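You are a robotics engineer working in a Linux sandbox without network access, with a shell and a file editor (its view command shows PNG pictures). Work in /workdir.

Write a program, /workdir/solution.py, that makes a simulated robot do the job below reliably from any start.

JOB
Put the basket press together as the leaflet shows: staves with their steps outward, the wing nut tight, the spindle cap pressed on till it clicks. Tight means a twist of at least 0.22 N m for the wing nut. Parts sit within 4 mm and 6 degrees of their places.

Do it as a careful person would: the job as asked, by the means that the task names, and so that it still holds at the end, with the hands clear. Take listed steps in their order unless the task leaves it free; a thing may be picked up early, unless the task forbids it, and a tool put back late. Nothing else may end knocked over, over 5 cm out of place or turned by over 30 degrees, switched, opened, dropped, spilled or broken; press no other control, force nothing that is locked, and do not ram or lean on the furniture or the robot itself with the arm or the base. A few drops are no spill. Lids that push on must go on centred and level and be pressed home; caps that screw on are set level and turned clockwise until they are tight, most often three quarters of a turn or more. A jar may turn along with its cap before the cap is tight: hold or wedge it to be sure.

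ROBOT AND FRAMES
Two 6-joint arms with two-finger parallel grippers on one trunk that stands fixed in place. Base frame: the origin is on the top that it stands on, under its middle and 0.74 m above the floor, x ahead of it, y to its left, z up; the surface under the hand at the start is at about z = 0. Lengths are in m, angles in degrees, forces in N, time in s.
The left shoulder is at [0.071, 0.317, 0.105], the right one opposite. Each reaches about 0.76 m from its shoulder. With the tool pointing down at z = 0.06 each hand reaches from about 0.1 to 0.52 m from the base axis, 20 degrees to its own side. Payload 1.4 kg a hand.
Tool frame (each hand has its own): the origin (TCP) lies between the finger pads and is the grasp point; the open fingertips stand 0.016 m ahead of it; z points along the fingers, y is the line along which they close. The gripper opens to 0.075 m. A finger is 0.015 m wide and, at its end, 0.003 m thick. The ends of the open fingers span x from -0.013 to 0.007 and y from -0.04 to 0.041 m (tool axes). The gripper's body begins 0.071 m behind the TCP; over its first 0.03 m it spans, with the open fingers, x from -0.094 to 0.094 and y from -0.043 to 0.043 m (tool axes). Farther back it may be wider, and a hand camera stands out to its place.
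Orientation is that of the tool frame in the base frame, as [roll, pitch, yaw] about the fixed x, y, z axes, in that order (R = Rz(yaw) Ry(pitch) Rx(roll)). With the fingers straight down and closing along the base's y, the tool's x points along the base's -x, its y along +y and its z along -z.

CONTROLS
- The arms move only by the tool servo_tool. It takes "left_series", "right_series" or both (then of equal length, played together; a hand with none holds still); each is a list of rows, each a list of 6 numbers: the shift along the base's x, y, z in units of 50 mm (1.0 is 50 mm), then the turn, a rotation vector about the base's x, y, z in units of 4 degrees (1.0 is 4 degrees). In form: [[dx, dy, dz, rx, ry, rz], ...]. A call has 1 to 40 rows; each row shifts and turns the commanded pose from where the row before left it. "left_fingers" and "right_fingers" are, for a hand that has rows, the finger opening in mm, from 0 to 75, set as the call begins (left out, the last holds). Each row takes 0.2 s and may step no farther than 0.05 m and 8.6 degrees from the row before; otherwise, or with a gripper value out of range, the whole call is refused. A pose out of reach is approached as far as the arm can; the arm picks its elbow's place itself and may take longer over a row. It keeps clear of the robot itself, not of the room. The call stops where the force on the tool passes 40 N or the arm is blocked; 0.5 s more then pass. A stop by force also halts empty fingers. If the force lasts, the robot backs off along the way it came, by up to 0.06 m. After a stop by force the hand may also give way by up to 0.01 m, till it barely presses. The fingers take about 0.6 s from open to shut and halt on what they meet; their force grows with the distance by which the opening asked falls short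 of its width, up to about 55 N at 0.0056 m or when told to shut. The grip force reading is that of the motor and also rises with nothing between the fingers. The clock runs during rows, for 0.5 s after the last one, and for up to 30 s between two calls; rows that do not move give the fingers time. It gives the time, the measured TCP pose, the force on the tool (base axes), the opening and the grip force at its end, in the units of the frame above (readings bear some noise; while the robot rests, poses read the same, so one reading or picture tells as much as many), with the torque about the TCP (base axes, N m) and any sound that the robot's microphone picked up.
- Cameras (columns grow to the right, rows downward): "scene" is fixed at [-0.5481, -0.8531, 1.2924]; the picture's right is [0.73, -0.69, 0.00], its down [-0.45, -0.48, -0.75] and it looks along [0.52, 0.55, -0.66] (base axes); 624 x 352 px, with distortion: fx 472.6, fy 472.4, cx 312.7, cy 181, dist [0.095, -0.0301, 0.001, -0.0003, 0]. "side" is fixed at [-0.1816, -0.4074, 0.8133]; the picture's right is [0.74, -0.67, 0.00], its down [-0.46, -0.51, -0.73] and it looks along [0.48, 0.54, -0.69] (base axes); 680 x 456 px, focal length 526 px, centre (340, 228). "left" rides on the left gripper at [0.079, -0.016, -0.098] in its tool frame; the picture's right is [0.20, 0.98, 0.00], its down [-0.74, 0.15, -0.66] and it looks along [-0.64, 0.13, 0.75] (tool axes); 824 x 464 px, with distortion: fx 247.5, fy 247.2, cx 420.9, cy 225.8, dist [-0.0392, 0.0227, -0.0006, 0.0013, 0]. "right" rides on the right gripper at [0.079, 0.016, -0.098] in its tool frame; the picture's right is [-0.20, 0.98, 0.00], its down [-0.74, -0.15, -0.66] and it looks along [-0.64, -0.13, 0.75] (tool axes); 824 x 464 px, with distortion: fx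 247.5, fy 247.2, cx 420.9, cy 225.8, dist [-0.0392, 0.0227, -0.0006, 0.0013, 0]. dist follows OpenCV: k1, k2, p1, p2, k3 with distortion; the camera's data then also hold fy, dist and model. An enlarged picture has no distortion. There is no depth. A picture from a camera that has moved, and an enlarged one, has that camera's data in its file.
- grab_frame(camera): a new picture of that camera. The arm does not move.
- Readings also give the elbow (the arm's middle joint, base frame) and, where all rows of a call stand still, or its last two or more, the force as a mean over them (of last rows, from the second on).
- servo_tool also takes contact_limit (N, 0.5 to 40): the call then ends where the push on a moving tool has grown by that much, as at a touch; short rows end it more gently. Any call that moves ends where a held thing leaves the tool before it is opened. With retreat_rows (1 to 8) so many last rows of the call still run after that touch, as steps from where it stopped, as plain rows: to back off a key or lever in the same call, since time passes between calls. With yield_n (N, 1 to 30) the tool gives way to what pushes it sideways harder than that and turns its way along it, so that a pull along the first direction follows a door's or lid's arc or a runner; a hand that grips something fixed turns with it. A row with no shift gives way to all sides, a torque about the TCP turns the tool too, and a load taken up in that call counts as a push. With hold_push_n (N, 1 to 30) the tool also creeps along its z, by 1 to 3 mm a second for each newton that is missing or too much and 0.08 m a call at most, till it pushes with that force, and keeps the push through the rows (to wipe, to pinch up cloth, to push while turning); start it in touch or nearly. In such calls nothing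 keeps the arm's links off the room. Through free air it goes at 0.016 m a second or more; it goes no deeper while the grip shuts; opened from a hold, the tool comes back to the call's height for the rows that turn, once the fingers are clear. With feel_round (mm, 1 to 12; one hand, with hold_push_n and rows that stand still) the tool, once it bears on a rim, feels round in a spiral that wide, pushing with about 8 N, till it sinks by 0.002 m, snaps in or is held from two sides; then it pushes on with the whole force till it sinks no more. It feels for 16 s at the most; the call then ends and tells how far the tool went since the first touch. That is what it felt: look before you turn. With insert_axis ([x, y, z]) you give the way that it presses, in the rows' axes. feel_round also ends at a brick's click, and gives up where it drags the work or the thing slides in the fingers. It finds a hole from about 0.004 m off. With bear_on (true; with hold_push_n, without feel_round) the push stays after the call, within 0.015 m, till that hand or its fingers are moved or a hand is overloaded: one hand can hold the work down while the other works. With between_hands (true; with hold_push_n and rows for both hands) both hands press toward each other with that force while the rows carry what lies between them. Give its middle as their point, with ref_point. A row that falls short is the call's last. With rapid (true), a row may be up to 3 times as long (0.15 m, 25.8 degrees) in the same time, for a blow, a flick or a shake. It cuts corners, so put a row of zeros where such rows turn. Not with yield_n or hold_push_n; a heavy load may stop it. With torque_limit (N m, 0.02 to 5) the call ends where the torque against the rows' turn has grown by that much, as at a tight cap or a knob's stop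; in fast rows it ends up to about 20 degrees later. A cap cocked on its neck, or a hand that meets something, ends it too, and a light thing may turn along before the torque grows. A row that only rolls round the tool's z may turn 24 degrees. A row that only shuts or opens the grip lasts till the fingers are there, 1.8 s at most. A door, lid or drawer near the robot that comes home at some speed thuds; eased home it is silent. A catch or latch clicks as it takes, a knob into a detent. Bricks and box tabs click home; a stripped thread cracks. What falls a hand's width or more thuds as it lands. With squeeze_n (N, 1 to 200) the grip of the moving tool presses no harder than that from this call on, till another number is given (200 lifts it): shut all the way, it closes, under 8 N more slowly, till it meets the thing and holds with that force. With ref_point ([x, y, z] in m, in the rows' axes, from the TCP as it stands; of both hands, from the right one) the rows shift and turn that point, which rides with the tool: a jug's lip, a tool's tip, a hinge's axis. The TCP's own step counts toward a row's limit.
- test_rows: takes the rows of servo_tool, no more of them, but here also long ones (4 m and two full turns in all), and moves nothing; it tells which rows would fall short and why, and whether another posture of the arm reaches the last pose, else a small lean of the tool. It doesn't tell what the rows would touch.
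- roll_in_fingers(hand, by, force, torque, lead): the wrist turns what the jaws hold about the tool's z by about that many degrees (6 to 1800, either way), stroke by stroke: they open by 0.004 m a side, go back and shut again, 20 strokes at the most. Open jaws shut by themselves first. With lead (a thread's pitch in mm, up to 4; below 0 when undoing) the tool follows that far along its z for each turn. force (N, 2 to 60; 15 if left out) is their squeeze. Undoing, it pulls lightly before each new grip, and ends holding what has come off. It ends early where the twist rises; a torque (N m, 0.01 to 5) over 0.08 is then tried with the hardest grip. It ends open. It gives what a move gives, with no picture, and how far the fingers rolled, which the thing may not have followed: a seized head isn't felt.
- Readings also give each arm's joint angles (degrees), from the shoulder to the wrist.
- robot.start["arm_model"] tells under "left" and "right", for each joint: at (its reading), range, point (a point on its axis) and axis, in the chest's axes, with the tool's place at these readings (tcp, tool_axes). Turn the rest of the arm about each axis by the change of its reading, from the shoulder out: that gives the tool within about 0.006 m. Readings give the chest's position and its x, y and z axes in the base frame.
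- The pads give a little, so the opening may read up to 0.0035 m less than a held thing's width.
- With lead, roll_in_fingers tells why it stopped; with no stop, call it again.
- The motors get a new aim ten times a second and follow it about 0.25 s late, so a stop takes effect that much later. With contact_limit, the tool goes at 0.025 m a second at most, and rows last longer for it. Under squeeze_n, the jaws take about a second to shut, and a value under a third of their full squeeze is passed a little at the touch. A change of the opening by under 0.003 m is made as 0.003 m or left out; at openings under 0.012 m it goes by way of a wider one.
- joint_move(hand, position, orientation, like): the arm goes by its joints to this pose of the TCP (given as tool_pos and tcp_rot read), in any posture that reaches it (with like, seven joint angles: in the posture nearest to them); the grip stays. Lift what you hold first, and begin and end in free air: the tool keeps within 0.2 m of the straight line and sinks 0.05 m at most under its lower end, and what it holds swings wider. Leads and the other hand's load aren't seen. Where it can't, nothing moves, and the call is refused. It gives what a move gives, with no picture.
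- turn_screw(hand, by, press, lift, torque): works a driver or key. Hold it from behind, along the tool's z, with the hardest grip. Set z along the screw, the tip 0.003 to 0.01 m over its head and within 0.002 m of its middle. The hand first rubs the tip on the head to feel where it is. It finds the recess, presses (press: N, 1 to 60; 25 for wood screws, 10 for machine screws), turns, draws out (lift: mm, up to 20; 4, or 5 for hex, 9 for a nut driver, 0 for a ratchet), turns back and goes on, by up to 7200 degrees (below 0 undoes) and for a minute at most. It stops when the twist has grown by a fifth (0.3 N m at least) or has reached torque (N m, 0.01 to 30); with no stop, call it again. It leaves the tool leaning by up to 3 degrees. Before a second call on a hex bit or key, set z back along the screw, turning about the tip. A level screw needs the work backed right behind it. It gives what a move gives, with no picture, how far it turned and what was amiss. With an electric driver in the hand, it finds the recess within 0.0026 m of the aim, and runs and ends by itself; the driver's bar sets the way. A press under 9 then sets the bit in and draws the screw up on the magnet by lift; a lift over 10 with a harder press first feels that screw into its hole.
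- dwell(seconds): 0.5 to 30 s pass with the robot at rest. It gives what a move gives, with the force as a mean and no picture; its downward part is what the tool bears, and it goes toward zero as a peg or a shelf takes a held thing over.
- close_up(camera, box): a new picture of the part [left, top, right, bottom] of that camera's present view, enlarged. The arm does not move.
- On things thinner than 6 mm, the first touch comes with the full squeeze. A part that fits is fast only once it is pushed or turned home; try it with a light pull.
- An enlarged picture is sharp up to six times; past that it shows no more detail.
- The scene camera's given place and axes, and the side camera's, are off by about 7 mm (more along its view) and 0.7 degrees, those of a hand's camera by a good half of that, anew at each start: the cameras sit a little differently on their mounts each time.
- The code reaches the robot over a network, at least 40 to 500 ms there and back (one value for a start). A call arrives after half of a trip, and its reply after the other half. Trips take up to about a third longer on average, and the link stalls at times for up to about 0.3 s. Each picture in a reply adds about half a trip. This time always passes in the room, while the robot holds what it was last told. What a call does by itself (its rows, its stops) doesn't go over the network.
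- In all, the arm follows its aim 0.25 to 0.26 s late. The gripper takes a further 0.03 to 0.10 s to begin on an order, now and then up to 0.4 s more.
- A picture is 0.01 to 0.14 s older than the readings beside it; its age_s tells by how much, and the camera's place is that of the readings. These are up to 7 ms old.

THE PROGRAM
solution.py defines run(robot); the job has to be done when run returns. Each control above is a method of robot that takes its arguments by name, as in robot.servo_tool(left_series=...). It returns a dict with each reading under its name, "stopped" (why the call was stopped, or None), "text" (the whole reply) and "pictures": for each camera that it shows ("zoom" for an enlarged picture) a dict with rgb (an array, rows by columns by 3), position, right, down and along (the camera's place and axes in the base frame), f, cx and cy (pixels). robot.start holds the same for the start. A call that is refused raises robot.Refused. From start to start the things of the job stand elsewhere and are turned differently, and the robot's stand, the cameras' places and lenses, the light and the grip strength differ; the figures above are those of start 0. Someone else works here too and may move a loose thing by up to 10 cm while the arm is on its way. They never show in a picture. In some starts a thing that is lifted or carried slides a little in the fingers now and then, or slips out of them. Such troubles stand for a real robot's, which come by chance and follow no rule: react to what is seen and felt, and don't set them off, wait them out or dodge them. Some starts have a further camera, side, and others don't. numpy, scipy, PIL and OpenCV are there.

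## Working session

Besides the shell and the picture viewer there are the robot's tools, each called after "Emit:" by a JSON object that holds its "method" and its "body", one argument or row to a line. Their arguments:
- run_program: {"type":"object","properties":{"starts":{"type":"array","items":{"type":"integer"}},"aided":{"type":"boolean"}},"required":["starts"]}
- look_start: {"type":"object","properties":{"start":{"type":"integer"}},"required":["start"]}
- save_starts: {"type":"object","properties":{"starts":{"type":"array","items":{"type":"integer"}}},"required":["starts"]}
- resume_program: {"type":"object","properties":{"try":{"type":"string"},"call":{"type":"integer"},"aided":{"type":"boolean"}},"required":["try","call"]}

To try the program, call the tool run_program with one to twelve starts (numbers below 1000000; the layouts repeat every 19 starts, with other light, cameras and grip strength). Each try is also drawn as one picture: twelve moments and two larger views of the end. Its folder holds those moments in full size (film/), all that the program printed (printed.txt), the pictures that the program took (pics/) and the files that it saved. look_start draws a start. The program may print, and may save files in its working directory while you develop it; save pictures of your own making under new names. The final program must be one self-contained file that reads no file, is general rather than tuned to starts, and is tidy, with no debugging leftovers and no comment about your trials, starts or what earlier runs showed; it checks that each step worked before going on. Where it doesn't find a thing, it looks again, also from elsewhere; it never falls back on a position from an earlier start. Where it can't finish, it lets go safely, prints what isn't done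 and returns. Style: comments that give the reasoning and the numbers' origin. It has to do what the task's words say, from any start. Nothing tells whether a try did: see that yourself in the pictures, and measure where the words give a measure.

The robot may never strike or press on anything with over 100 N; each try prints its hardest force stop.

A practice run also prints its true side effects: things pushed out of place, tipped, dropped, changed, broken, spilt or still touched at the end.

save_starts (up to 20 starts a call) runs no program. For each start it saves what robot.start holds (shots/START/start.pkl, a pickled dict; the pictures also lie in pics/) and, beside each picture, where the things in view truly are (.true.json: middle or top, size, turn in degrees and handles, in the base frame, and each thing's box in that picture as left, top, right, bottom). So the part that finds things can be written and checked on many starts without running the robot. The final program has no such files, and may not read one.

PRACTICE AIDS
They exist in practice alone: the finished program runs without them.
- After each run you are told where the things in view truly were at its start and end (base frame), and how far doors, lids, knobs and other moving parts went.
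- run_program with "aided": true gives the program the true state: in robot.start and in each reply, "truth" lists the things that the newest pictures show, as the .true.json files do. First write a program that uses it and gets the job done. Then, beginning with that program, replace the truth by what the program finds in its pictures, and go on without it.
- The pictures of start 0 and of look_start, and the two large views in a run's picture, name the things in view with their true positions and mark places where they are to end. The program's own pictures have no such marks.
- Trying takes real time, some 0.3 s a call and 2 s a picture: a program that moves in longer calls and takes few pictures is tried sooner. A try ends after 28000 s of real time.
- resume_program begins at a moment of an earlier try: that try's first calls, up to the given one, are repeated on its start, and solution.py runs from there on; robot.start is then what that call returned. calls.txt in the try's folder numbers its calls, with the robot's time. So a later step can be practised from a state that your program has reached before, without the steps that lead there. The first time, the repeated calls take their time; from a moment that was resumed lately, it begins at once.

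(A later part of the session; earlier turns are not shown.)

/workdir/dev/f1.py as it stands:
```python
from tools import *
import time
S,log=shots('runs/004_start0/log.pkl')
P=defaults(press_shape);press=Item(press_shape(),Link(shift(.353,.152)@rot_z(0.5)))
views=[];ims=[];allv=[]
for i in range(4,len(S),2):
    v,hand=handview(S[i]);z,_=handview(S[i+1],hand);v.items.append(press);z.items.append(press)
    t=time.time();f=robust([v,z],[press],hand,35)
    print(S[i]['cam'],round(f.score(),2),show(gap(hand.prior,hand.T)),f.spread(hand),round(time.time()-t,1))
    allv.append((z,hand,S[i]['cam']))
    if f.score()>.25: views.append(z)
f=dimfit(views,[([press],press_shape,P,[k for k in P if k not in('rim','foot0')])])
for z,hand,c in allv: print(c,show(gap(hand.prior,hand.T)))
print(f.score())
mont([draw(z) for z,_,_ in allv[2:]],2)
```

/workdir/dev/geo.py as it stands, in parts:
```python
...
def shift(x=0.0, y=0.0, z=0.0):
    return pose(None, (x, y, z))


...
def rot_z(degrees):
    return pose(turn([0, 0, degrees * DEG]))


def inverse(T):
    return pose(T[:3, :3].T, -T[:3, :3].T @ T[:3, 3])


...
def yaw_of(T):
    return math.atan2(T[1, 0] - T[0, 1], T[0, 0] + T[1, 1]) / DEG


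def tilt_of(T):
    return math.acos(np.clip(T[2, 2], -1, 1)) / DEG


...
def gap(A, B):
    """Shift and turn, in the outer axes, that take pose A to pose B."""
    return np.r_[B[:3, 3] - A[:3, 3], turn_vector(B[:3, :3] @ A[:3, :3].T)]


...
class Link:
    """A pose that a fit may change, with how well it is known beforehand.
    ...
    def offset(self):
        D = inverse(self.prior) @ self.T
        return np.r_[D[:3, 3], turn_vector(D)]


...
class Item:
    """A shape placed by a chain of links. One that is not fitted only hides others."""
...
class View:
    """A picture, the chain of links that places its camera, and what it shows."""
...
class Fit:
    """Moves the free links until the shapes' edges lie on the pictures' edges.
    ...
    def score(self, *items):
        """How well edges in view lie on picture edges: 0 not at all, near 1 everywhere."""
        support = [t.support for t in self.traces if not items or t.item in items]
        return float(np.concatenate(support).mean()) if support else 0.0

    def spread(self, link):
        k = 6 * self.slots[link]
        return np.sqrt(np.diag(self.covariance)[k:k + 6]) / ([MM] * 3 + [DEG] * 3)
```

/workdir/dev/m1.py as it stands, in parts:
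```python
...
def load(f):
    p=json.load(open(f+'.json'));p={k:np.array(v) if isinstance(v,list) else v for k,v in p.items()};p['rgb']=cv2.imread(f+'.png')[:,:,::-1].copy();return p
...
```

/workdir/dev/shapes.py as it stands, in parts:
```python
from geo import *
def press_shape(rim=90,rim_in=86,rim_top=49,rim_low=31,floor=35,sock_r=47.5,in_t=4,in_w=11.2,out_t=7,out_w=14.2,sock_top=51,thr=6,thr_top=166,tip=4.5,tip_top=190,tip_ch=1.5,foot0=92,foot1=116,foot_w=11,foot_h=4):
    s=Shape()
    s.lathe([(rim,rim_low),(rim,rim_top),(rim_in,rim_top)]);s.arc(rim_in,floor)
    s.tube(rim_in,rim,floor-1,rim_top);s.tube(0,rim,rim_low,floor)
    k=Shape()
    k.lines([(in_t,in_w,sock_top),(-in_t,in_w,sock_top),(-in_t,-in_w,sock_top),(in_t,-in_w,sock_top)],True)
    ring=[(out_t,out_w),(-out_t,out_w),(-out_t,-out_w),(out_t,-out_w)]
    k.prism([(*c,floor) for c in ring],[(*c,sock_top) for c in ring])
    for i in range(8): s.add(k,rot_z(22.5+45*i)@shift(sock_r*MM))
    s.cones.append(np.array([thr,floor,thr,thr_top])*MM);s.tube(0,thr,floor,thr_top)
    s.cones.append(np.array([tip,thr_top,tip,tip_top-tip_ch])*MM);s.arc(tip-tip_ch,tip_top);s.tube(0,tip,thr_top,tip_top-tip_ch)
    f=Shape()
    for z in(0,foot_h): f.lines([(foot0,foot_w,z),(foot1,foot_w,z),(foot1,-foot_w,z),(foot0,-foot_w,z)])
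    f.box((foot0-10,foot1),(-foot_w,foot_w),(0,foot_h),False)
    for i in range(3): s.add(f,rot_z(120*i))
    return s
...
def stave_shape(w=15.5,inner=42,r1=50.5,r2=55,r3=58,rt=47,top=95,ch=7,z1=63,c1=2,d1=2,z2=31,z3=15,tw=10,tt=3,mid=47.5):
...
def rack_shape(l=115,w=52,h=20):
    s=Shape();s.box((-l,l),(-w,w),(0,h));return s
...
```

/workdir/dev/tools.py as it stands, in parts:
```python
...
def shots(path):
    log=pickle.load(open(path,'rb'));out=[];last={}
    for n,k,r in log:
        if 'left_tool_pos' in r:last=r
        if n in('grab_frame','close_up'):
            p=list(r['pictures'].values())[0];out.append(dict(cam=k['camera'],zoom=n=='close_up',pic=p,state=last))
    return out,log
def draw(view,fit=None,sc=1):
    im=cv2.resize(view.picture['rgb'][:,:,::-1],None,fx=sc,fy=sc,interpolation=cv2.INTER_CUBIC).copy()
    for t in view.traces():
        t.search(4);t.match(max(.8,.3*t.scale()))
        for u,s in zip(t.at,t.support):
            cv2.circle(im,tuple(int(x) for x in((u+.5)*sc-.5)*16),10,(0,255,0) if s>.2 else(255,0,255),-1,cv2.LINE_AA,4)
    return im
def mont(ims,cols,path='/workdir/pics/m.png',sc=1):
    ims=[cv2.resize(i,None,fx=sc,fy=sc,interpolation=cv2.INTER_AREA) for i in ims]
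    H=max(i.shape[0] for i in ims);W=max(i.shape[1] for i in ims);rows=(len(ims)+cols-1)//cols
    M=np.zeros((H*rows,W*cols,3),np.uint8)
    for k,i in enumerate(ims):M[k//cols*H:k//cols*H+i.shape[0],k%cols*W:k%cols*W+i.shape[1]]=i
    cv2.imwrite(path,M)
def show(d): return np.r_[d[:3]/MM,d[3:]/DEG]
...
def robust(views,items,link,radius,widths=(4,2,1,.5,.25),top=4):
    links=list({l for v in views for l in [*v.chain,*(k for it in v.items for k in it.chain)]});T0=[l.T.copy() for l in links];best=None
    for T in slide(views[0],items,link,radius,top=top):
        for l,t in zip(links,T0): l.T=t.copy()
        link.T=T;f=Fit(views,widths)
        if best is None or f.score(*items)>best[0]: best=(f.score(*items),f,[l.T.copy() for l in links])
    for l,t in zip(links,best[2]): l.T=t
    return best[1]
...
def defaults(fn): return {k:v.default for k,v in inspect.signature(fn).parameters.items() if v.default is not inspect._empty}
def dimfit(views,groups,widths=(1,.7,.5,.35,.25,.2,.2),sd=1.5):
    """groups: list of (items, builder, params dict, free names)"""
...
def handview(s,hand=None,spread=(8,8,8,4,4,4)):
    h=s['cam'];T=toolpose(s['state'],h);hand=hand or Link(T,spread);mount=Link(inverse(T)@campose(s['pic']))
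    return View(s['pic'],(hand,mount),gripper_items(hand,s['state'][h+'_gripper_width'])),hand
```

View /workdir/pics/m.png

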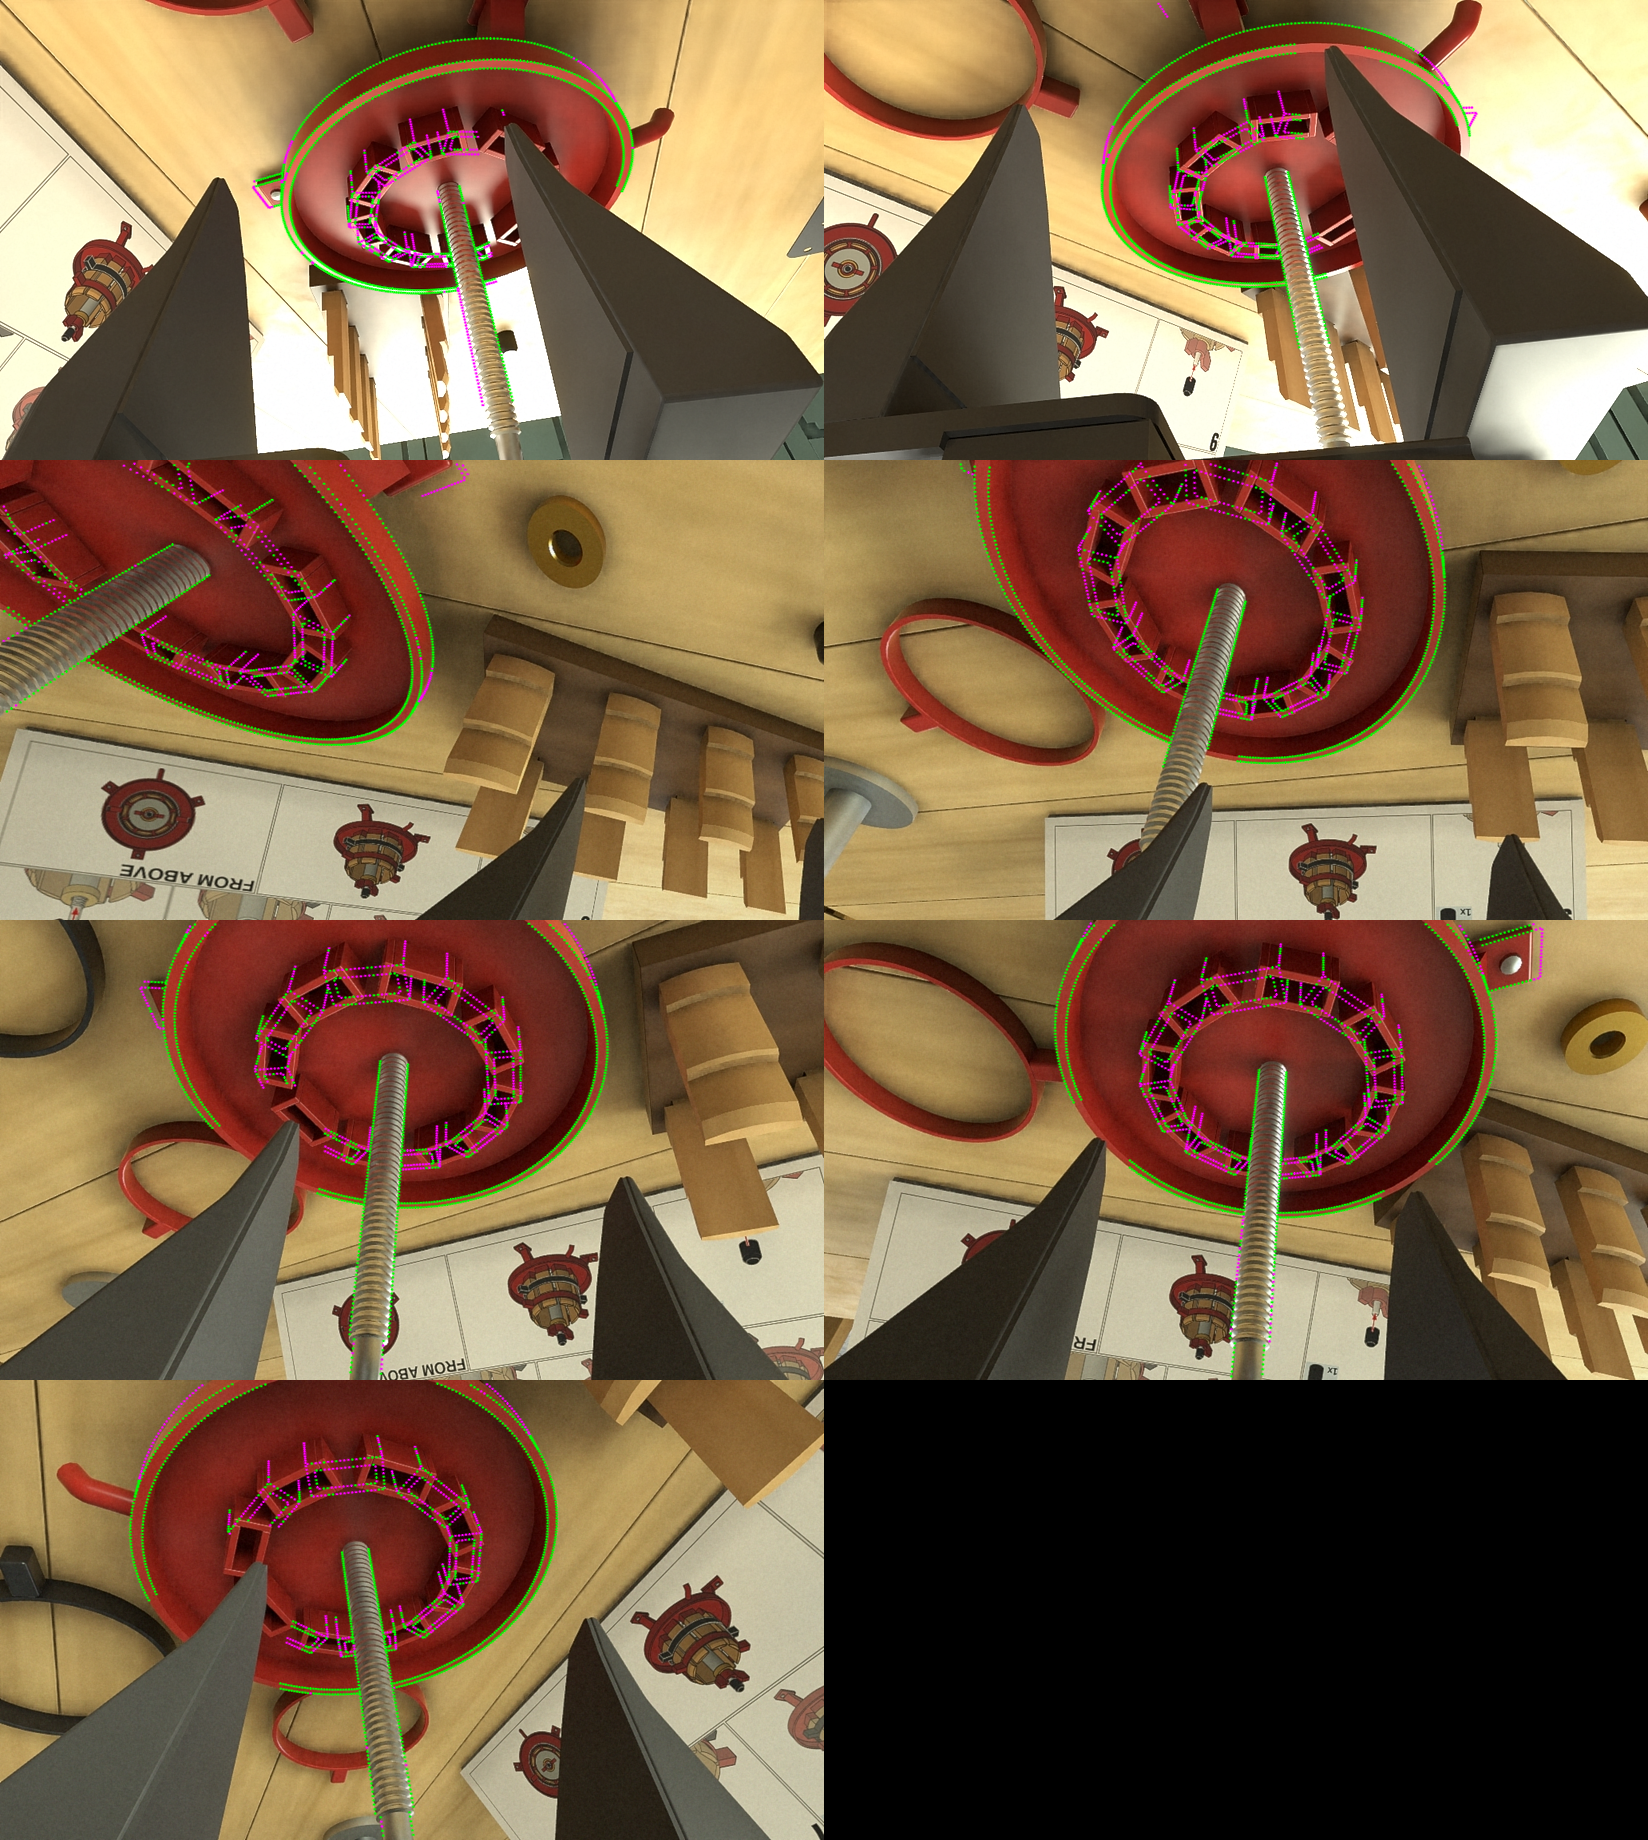

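```bash
cd /workdir; sed -i 's/rot_z(22.5+45\*i)/rot_z(45*i)/; s/rim_top=49,rim_low=31/rim_top=50,rim_low=35.5/; s/floor=35,/floor=37,/; s/sock_top=51/sock_top=52/; s/foot1=116/foot1=113/' dev/shapes.py; sed -i 's/allv\[2:\]/[allv[i] for i in (2,3,5,7)]/' dev/f1.py; python3 dev/f1.py
```

```text
right 0.53 [12.85 -9.07 -3.61 -3.08  2.8   3.66] [0.21 0.37 0.32 0.07 0.08 0.12] 0.7
right 0.55 [13.87 -8.52 -4.6  -3.02  2.27  3.78] [0.1  0.19 0.21 0.06 0.06 0.07] 1.0
right 0.55 [13.84 -8.51 -4.59 -3.05  2.25  3.78] [0.1  0.19 0.2  0.06 0.06 0.07] 1.0
right 0.6 [ 15.63 -12.35  -3.87  -3.71   2.87   4.02] [0.1  0.22 0.24 0.07 0.06 0.08] 0.9
left 0.54 [ 0.04  7.29  1.1   2.06 -3.22  0.31] [0.16 0.09 0.27 0.04 0.04 0.04] 0.8
left 0.57 [ 2.46 -1.81  1.5   0.41 -3.92  0.39] [0.13 0.1  0.1  0.04 0.05 0.04] 1.0
left 0.56 [ 2.68 -2.93  0.61  0.16 -4.13  0.46] [0.11 0.08 0.11 0.03 0.05 0.04] 1.0
left 0.56 [ 1.96 -6.07 -0.23 -0.72 -3.73  0.34] [0.1  0.07 0.09 0.03 0.05 0.04] 1.1
left 0.55 [ 2.32 -3.59  2.77  0.17 -4.24  0.05] [0.1  0.1  0.13 0.03 0.06 0.05] 1.0
press_shape rim_in=85.88(0.02), rim_top=50.25(0.24), rim_low=35.84(0.25), floor=36.82(0.25), sock_r=47.54(0.02), in_t=3.98(0.02), in_w=11.13(0.04), out_t=7.26(0.02), out_w=14.32(0.02), sock_top=52.20(0.24), thr=6.04(0.02), thr_top=166.00(1.50), tip=4.52(0.07), tip_top=190.00(1.50), tip_ch=1.50(1.50), foot1=111.43(0.15), foot_w=10.75(0.10), foot_h=4.81(0.27)
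right [13.5  -8.83 -3.35 -3.16  2.86  3.81]
right [14.13 -8.28 -4.68 -3.02  2.3   3.86]
right [14.1  -8.31 -4.67 -3.03  2.28  3.87]
right [ 15.59 -12.18  -3.97  -3.68   2.84   3.96]
left [-0.18  6.96  0.78  2.03 -3.29  0.4 ]
left [ 2.42 -1.91  1.72  0.44 -3.92  0.4 ]
left [ 2.64 -2.96  0.67  0.15 -4.15  0.47]
left [ 1.89 -6.07 -0.2  -0.7  -3.8   0.29]
left [ 2.29 -3.61  2.7   0.09 -4.24  0.11]
0.6377912978463285
```

View /workdir/pics/m.png

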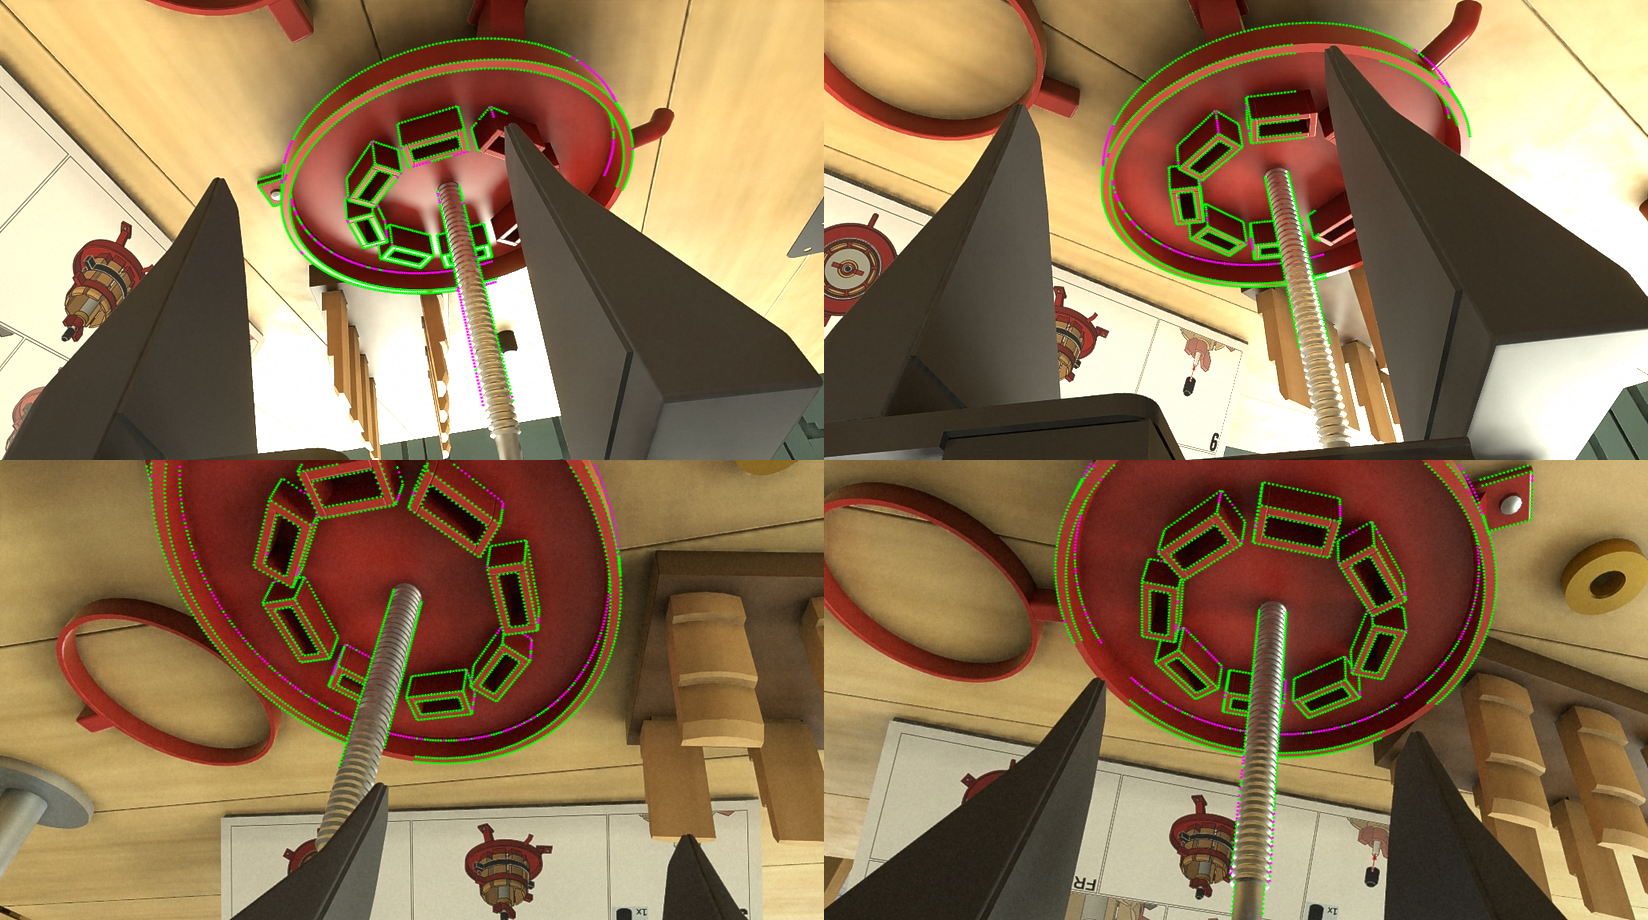

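```bash
cd /workdir; cat > dev/f2.py <<'EOF'
from tools import *
S,log=shots('runs/006_start9/log.pkl')
th={}
for t in log[0][2]['truth']: th.setdefault(t['name'],[]).append(t)
FN={'drain plate':(plate_shape,{}),'press plate':(plate_shape,dict(r=38.5,t=7,hub=11,h=88)),'narrow hoop':(hoop_shape,{}),'wide hoop':(hoop_shape,dict(inner=56,outer=59.5,lug=81.5)),'spindle cap':(cap_shape,{}),'wing nut':(nut_shape,{}),'thrust collar':(collar_shape,{})}
PP={k:{**defaults(f),**p} for k,(f,p) in FN.items()}
IT={}
for k in FN:
    t=th[k][0];IT[k]=Item(FN[k][0](**PP[k]),Link(shift(*t['centre'][:2])@rot_z(t['yaw']),(.3,.3,.01,.01,.01,.4)))
PP['stave']=defaults(stave_shape);ss=stave_shape();ST=[]
for t in th['beech stave']: ST.append(Item(ss,Link(shift(*t['centre'][:2],.006)@rot_z(t['yaw']+90)@shift(-.0025),(.7,.5,.2,1,1,1))))
PP['rack']=defaults(rack_shape);rack=Item(rack_shape(),Link(shift(.348,.464)@rot_z(-90),(.4,.4,.01,.01,.01,.4)))
PP['press']=dict(defaults(press_shape),foot1=111.4)
press=Item(press_shape(**PP['press']),Link(shift(.35,.15),(20,20,.01,.01,.01,10)))
loose=list(IT.values())+ST+[rack]
groups=[];i=0
while i<len(S):
    g=[S[i]];i+=1
    while i<len(S) and S[i]['zoom']: g.append(S[i]);i+=1
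    groups.append(g)
V=[]
for g in groups[:-8]:
    v,hand=handview(g[0]);vs=[v]+[handview(s,hand)[0] for s in g[1:]]
    for x in vs:x.items+=loose+[Item(press.shape,*press.chain,fitted=False,margin=.003)]
    fixed=[(l,l.weight) for it in loose for l in it.chain]
    for l,w in fixed:l.weight=None
    f=robust(vs,loose,hand,35,top=2)
    for l,w in fixed:l.weight=w
    print(g[0]['cam'],round(f.score(),2),show(gap(hand.prior,hand.T)),f.spread(hand))
    V.append((vs,hand,g))
pickle.dump((V,IT,ST,rack,press,PP,FN),open('/tmp/f2.pkl','wb'))
mont([draw(V[i][0][0]) for i in(2,4,6,12,15,17)],2)
EOF
time python3 dev/f2.py
```

```text
right 0.4 [ 0.72 -5.62 -9.07  1.66 -3.23  3.81] [0.39 0.16 0.24 0.09 0.24 0.04]
right 0.23 [-1.2   3.18 10.37 -1.69 -1.03  1.55] [0.16 0.17 0.24 0.06 0.08 0.02]
right 0.38 [ 7.94  0.17 -1.58 -0.74 -2.55  3.57] [0.09 0.15 0.31 0.05 0.06 0.04]
right 0.23 [ 6.34  9.66  4.05 -1.19 -0.4   0.56] [0.19 0.19 0.19 0.06 0.09 0.05]
right 0.23 [8.8  3.44 8.02 0.56 1.35 2.82] [0.2  0.15 0.15 0.05 0.09 0.03]
right 0.25 [-0.43  2.87  6.22  3.45 -1.69  3.2 ] [0.13 0.13 0.2  0.05 0.06 0.03]
right 0.23 [8.66 4.96 8.71 1.9  1.03 3.25] [0.16 0.19 0.21 0.07 0.07 0.04]
left 0.51 [-8.43  8.54  7.39  3.38 -3.26  5.08] [0.24 0.19 0.25 0.12 0.17 0.06]
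left 0.5 [-6.24  9.02  9.81  3.61 -3.08  4.89] [0.14 0.13 0.15 0.08 0.06 0.04]
left 0.18 [ 5.74  6.67 12.82  6.2   0.87 -0.22] [0.15 0.11 0.13 0.06 0.11 0.06]
left 0.13 [11.76 -0.47 10.96  1.69 -0.27  0.3 ] [0.19 0.17 0.17 0.08 0.13 0.03]
left 0.21 [ 6.54  4.07 12.89  0.21 -5.55  3.41] [0.11 0.11 0.16 0.03 0.06 0.02]
left 0.21 [ 7.02  3.27 11.83  0.13 -5.56  3.38] [0.1  0.11 0.16 0.03 0.06 0.02]
left 0.37 [-2.76 -9.45  7.1  -3.07 -1.16  4.14] [0.48 0.15 0.19 0.08 0.28 0.04]
left 0.22 [ 3.23  0.77 19.19 -2.3  -0.83  0.67] [0.32 0.22 0.9  0.11 0.21 0.07]
left 0.27 [ -9.71 -10.47   4.71  -3.15  -2.59  -4.08] [0.24 0.27 0.29 0.2  0.15 0.09]
left 0.18 [ -1.91 -17.85  22.04   1.17  -2.7    4.34] [0.16 0.16 0.16 0.05 0.05 0.02]
left 0.29 [-10.81  -0.24   8.8    1.49  -6.13   4.79] [0.11 0.09 0.08 0.03 0.03 0.01]
left 0.39 [-2.47 -2.49  9.09  1.23 -5.28  4.92] [0.07 0.08 0.08 0.03 0.02 0.01]
real	0m26.669s
user	0m25.407s
sys	0m1.383s
```

View /workdir/pics/m.png

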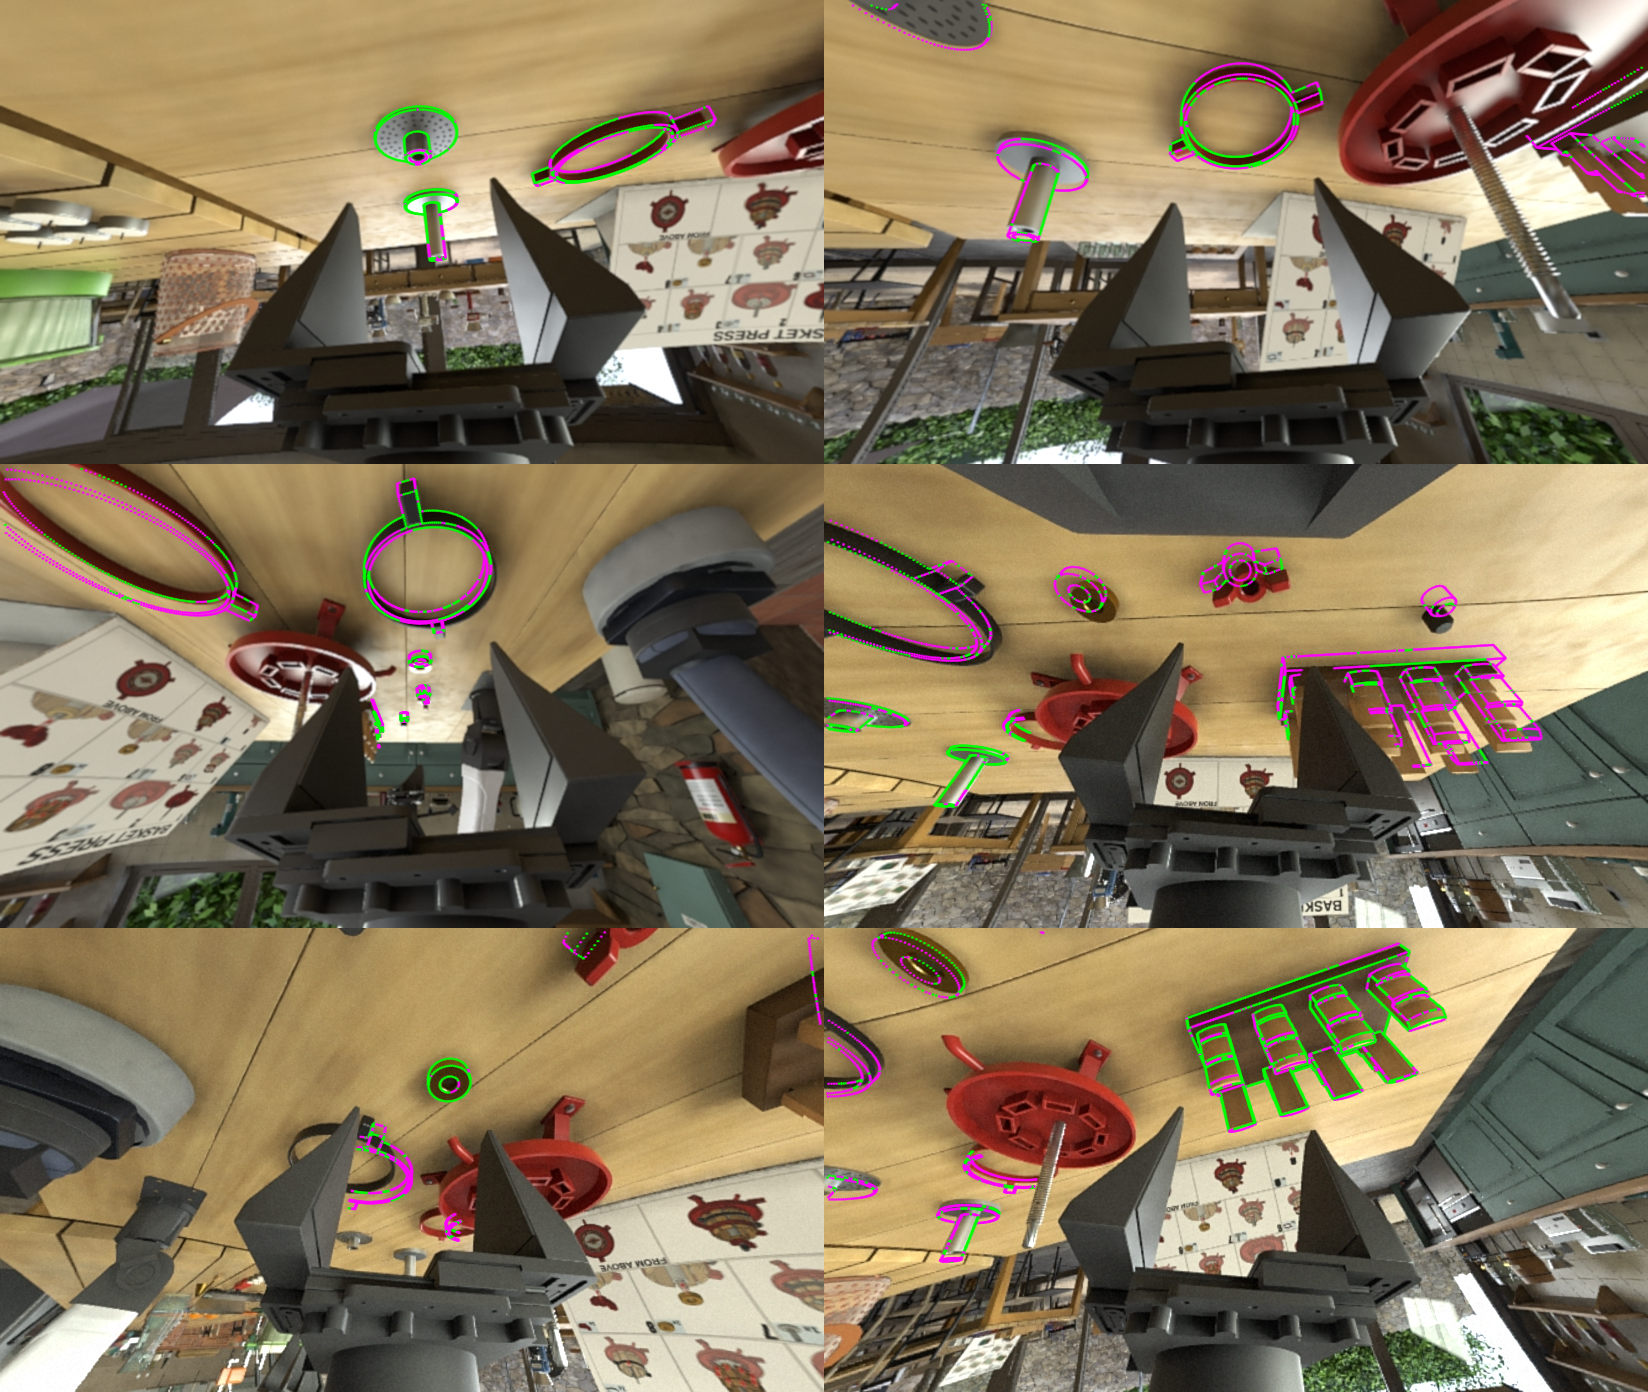

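```bash
cd /workdir; cat > dev/f3.py <<'EOF'
from tools import *
V,IT,ST,rack,press,PP,FN=pickle.load(open('/tmp/f2.pkl','rb'))
loose=list(IT.values())+ST+[rack]
fixed=[(l,l.weight) for it in loose for l in it.chain]+[(press.chain[0],press.chain[0].weight)]
for l,w in fixed:l.weight=None
seed={'right':[inverse(V[2][1].prior)@V[2][1].T],'left':[inverse(V[i][1].prior)@V[i][1].T for i in(18,7)]}
for vs,hand,g in V:
    best=None
    for D in seed[g[0]['cam']]:
        hand.T=hand.prior@D
        f=robust(vs[:1],loose,hand,20,widths=(12,8,5,3,2,1,.5),top=2)
        if best is None or f.score()>best[0]:best=(f.score(),hand.T.copy())
    hand.T=best[1];f=Fit(vs,(2,1,.5,.25))
    print(g[0]['cam'],round(f.score(),2),show(hand.offset()),f.spread(hand),g[0]['state'][g[0]['cam']+'_joint angles'])
# press
press.chain[0].weight=fixed[-1][1];best=None
vs=[V[i][0][0] for i in(4,17)];W=[(V[i][1],V[i][1].weight) for i in(4,17)]
for l,w in W:l.weight=None
for v in vs:v.items[-1]=press
for x in(.32,.34,.36):
  for y in(.14,.16,.18):
    for a in(-8,0,8):
        press.chain[0].T=shift(x,y)@rot_z(a);f=Fit([View(v.picture,v.chain,v.items[:3]+[press]) for v in vs],(12,6,3,1.5,.7))
        if best is None or f.score()>best[0]:best=(f.score(),press.chain[0].T.copy())
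press.chain[0].T=best[1];print(best[0],best[1][:3,3]*1000,yaw_of(best[1]))
for l,w in W+fixed:l.weight=w
for vs,_,_ in V:
    for v in vs:v.items[-1]=press
pickle.dump((V,IT,ST,rack,press,PP,FN),open('/tmp/f3.pkl','wb'))
EOF
time python3 dev/f3.py
cat > dev/f4.py <<'EOF'
from tools import *
V,IT,ST,rack,press,PP,FN=pickle.load(open('/tmp/f3.pkl','rb'))
views=[v for vs,_,_ in V for v in vs]
G=[([IT[k]],FN[k][0],PP[k],list(PP[k])) for k in FN]+[(ST,stave_shape,PP['stave'],[k for k in PP['stave'] if k not in('mid','tw','tt')]),([rack],rack_shape,PP['rack'],list(PP['rack'])),([press],press_shape,PP['press'],[k for k in PP['press'] if k!='foot0'])]
f=dimfit(views,G,widths=(1.5,1,1,.7,.7,.5,.35,.25,.2,.2))
print(f.score())
for vs,hand,g in V: print(g[0]['cam'],show(hand.offset()))
for s in ST: print(show(gap(np.eye(4),inverse(rack.chain[0].T)@s.chain[0].T))[:3],tilt_of(s.chain[0].T))
pickle.dump((V,IT,ST,rack,press,PP,FN),open('/tmp/f4.pkl','wb'))
mont([draw(V[i][0][-1])[::-1,::-1] for i in(2,3,8,11,14,16,17,18)],2)
EOF
time python3 dev/f4.py
```

```text
right 0.39 [-1.93 -4.25  8.75 -3.37 -2.86 -4.96] [0.4  0.16 0.24 0.09 0.24 0.04] [7.2, 21.0, 0.0, 83.6, 75.0, 90.0, 37.2]
right 0.34 [-6.93 -0.99  1.42  0.96 -1.37 -4.03] [0.1  0.1  0.2  0.04 0.06 0.02] [13.5, -9.5, 0.0, 118.4, 52.2, 85.1, -14.8]
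right 0.39 [-6.11  0.13  5.39 -1.13 -2.54 -3.47] [0.09 0.15 0.31 0.05 0.06 0.04] [27.5, -24.7, 0.0, 130.6, 47.0, 103.0, 24.2]
right 0.39 [-10.31  -0.9    4.77   1.55  -0.28  -4.52] [0.15 0.13 0.16 0.05 0.07 0.04] [32.6, 23.5, 0.0, 73.0, 66.8, 78.7, -34.9]
right 0.33 [-5.86  4.67  0.98  0.02 -1.04 -3.88] [0.17 0.12 0.17 0.04 0.08 0.02] [43.6, 17.1, 0.0, 83.6, 56.9, 99.5, 21.5]
right 0.27 [-6.94  3.27  4.04  1.   -3.01 -4.04] [0.12 0.12 0.18 0.04 0.06 0.03] [65.4, -6.8, 0.0, 108.1, 58.4, 88.2, -4.6]
right 0.39 [-13.15  -0.39   7.72   2.18   0.36  -4.9 ] [0.12 0.12 0.13 0.05 0.06 0.04] [55.1, -5.7, 0.0, 107.7, 59.1, 73.1, -42.0]
left 0.51 [ 8.73  8.1  -7.54 -3.61 -3.07 -5.03] [0.24 0.2  0.25 0.12 0.17 0.06] [-35.8, 5.2, 0.0, 104.9, 69.3, 89.5, -38.7]
left 0.5 [-3.77 10.81 -9.25 -1.13 -4.71 -4.79] [0.14 0.13 0.15 0.08 0.06 0.05] [-46.5, -9.3, 0.0, 119.4, 60.1, 90.2, -0.6]
left 0.41 [-14.97  -0.33  -7.99   3.08  -3.47  -5.77] [0.09 0.07 0.09 0.04 0.07 0.03] [-44.3, -9.1, 0.0, 120.7, 61.7, 97.6, 51.5]
left 0.44 [ 1.2  -7.33 -6.36 -3.54 -4.34 -5.18] [0.11 0.08 0.11 0.04 0.08 0.02] [13.7, -19.3, 0.0, 126.5, 72.4, 90.3, -31.6]
left 0.46 [ 2.86 -3.78 -8.21 -2.1  -5.13 -4.67] [0.08 0.07 0.12 0.02 0.05 0.02] [3.5, -30.5, 0.0, 131.7, 71.5, 90.7, -15.1]
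left 0.45 [ 2.81 -3.81 -8.2  -2.11 -5.14 -4.67] [0.08 0.07 0.12 0.02 0.05 0.02] [3.4, -30.5, 0.0, 131.7, 71.5, 90.7, -15.1]
left 0.42 [-10.21   3.34  -8.94  -5.62   2.37  -5.04] [0.26 0.11 0.18 0.05 0.13 0.04] [54.3, -12.2, 0.0, 122.0, 79.3, 89.7, -106.0]
left 0.55 [-11.99  -6.98  -4.76  -5.92  -1.84  -4.53] [0.19 0.14 0.55 0.08 0.14 0.06] [43.6, -24.8, 0.0, 129.6, 71.9, 85.5, -68.4]
left 0.51 [ -5.19 -17.16  -8.08  -1.93  -5.05  -4.66] [0.13 0.11 0.15 0.06 0.06 0.03] [45.4, -21.0, 0.0, 129.4, 66.1, 89.0, -16.5]
left 0.49 [ 11.52  -3.36 -14.06  -4.97   0.81  -4.19] [0.1  0.1  0.08 0.03 0.03 0.01] [-21.3, -12.8, 0.0, 98.4, 87.7, 82.3, -91.0]
left 0.47 [  6.9   -0.56 -12.55  -4.08  -3.48  -5.37] [0.08 0.07 0.06 0.02 0.03 0.01] [-10.8, -14.6, 0.0, 101.1, 79.3, 92.6, -42.1]
left 0.42 [ 0.4  -0.11 -8.37 -0.75 -4.49 -5.57] [0.07 0.07 0.08 0.02 0.02 0.01] [-9.7, -0.8, 0.0, 89.7, 83.8, 96.6, -1.1]
0.4232637450630136 [350.83 150.44   0.  ] 0.07239154632876271
plate_shape r=37.94(0.05), t=2.88(0.07), hub=11.97(0.03), h=21.73(0.08), bore=6.50(0.06)
plate_shape r=40.10(0.08), t=8.83(0.08), hub=12.79(0.09), h=87.56(0.23), bore=6.81(0.77)
hoop_shape inner=53.07(0.04), outer=55.66(0.04), h=13.44(0.05), lug=76.23(0.09), lug_w=4.72(0.05)
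hoop_shape inner=57.53(0.04), outer=60.14(0.04), h=13.52(0.05), lug=80.08(0.10), lug_w=4.94(0.04)
cap_shape r=8.90(0.04), h=20.73(0.15), sh=15.51(0.18), top=6.01(0.05)
nut_shape r=12.50(0.04), h=15.28(0.13), bore=6.44(0.05), w=3.40(0.04), z0=-2.62(0.31), x1=27.99(0.11), z1=8.30(0.29), x2=28.58(0.06), z2=23.96(0.18), x3=16.58(0.08), z3=23.71(0.17), x4=11.07(0.07)
collar_shape r=16.93(0.03), h=9.55(0.08), bore=6.64(0.06)
stave_shape w=15.50(0.01), inner=41.12(0.22), r1=49.69(0.21), r2=54.10(0.21), r3=57.58(0.21), rt=46.56(0.22), top=94.85(0.13), ch=6.04(0.06), z1=67.89(0.13), c1=1.66(0.07), d1=1.39(0.05), z2=31.79(0.12), z3=16.32(0.13)
rack_shape l=114.76(0.10), w=51.83(0.05), h=19.50(0.06)
press_shape rim=89.77(0.05), rim_in=85.45(0.05), rim_top=49.35(0.06), rim_low=34.50(0.07), floor=35.90(0.08), sock_r=47.40(0.03), in_t=3.78(0.04), in_w=10.82(0.08), out_t=7.32(0.03), out_w=14.43(0.04), sock_top=51.51(0.06), thr=6.07(0.05), thr_top=165.51(0.96), tip=4.69(0.09), tip_top=189.77(0.24), tip_ch=0.44(1.06), foot1=110.71(0.11), foot_w=10.94(0.07), foot_h=4.43(0.11)
0.563143992226023
right [-0.76 -0.59  1.6  -0.83 -2.33 -3.85]
right [-3.81 -0.24 -0.4   1.41 -1.99 -4.02]
right [-2.77  2.04 -1.74 -0.31 -2.38 -3.46]
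right [-8.55  0.74  2.05  2.29 -0.56 -4.37]
right [-3.13  5.46  0.33  0.37 -2.04 -3.91]
right [-9.56  5.32  4.28  1.65 -1.25 -4.26]
right [-11.7    0.58   5.7    2.36   0.04  -4.81]
left [ 9.87  7.65 -6.61 -3.87 -4.1  -5.14]
left [-3.61 11.51 -7.8  -0.61 -5.17 -4.72]
left [-15.32   0.4   -6.72   3.76  -3.44  -5.68]
left [ 1.97 -7.72 -6.34 -3.68 -4.65 -5.09]
left [ 3.3  -4.43 -8.32 -2.23 -5.33 -4.66]
left [ 3.32 -4.38 -8.36 -2.22 -5.32 -4.64]
left [-8.96  3.32 -8.9  -5.5   1.89 -5.  ]
left [-9.81 -7.19 -8.34 -5.61 -1.67 -4.19]
left [ -4.79 -17.23  -7.32  -2.18  -5.21  -4.61]
left [ 12.61  -5.78 -13.2   -5.75   0.48  -3.98]
left [  8.04  -0.74 -11.9   -4.18  -3.85  -5.3 ]
left [ 3.56  0.64 -8.13 -0.52 -5.52 -5.45]
[-92.98 -35.43   5.99] 1.5073717964776734
[-31.06 -35.47   6.02] 1.466131547067978
[ 30.84 -35.53   6.09] 1.432038585531826
[ 92.73 -35.53   6.12] 1.4424779366354297
[-93.01  35.43   5.91] 1.0245167396734711
[-31.09  35.39   5.95] 1.0289408042388692
[30.81 35.44  6.  ] 0.9518984663958916
[92.83 35.28  6.05] 1.0685063898955747
real	0m56.917s
user	0m55.379s
sys	0m1.814s

real	0m43.461s
user	1m1.506s
sys	0m0.863s
```

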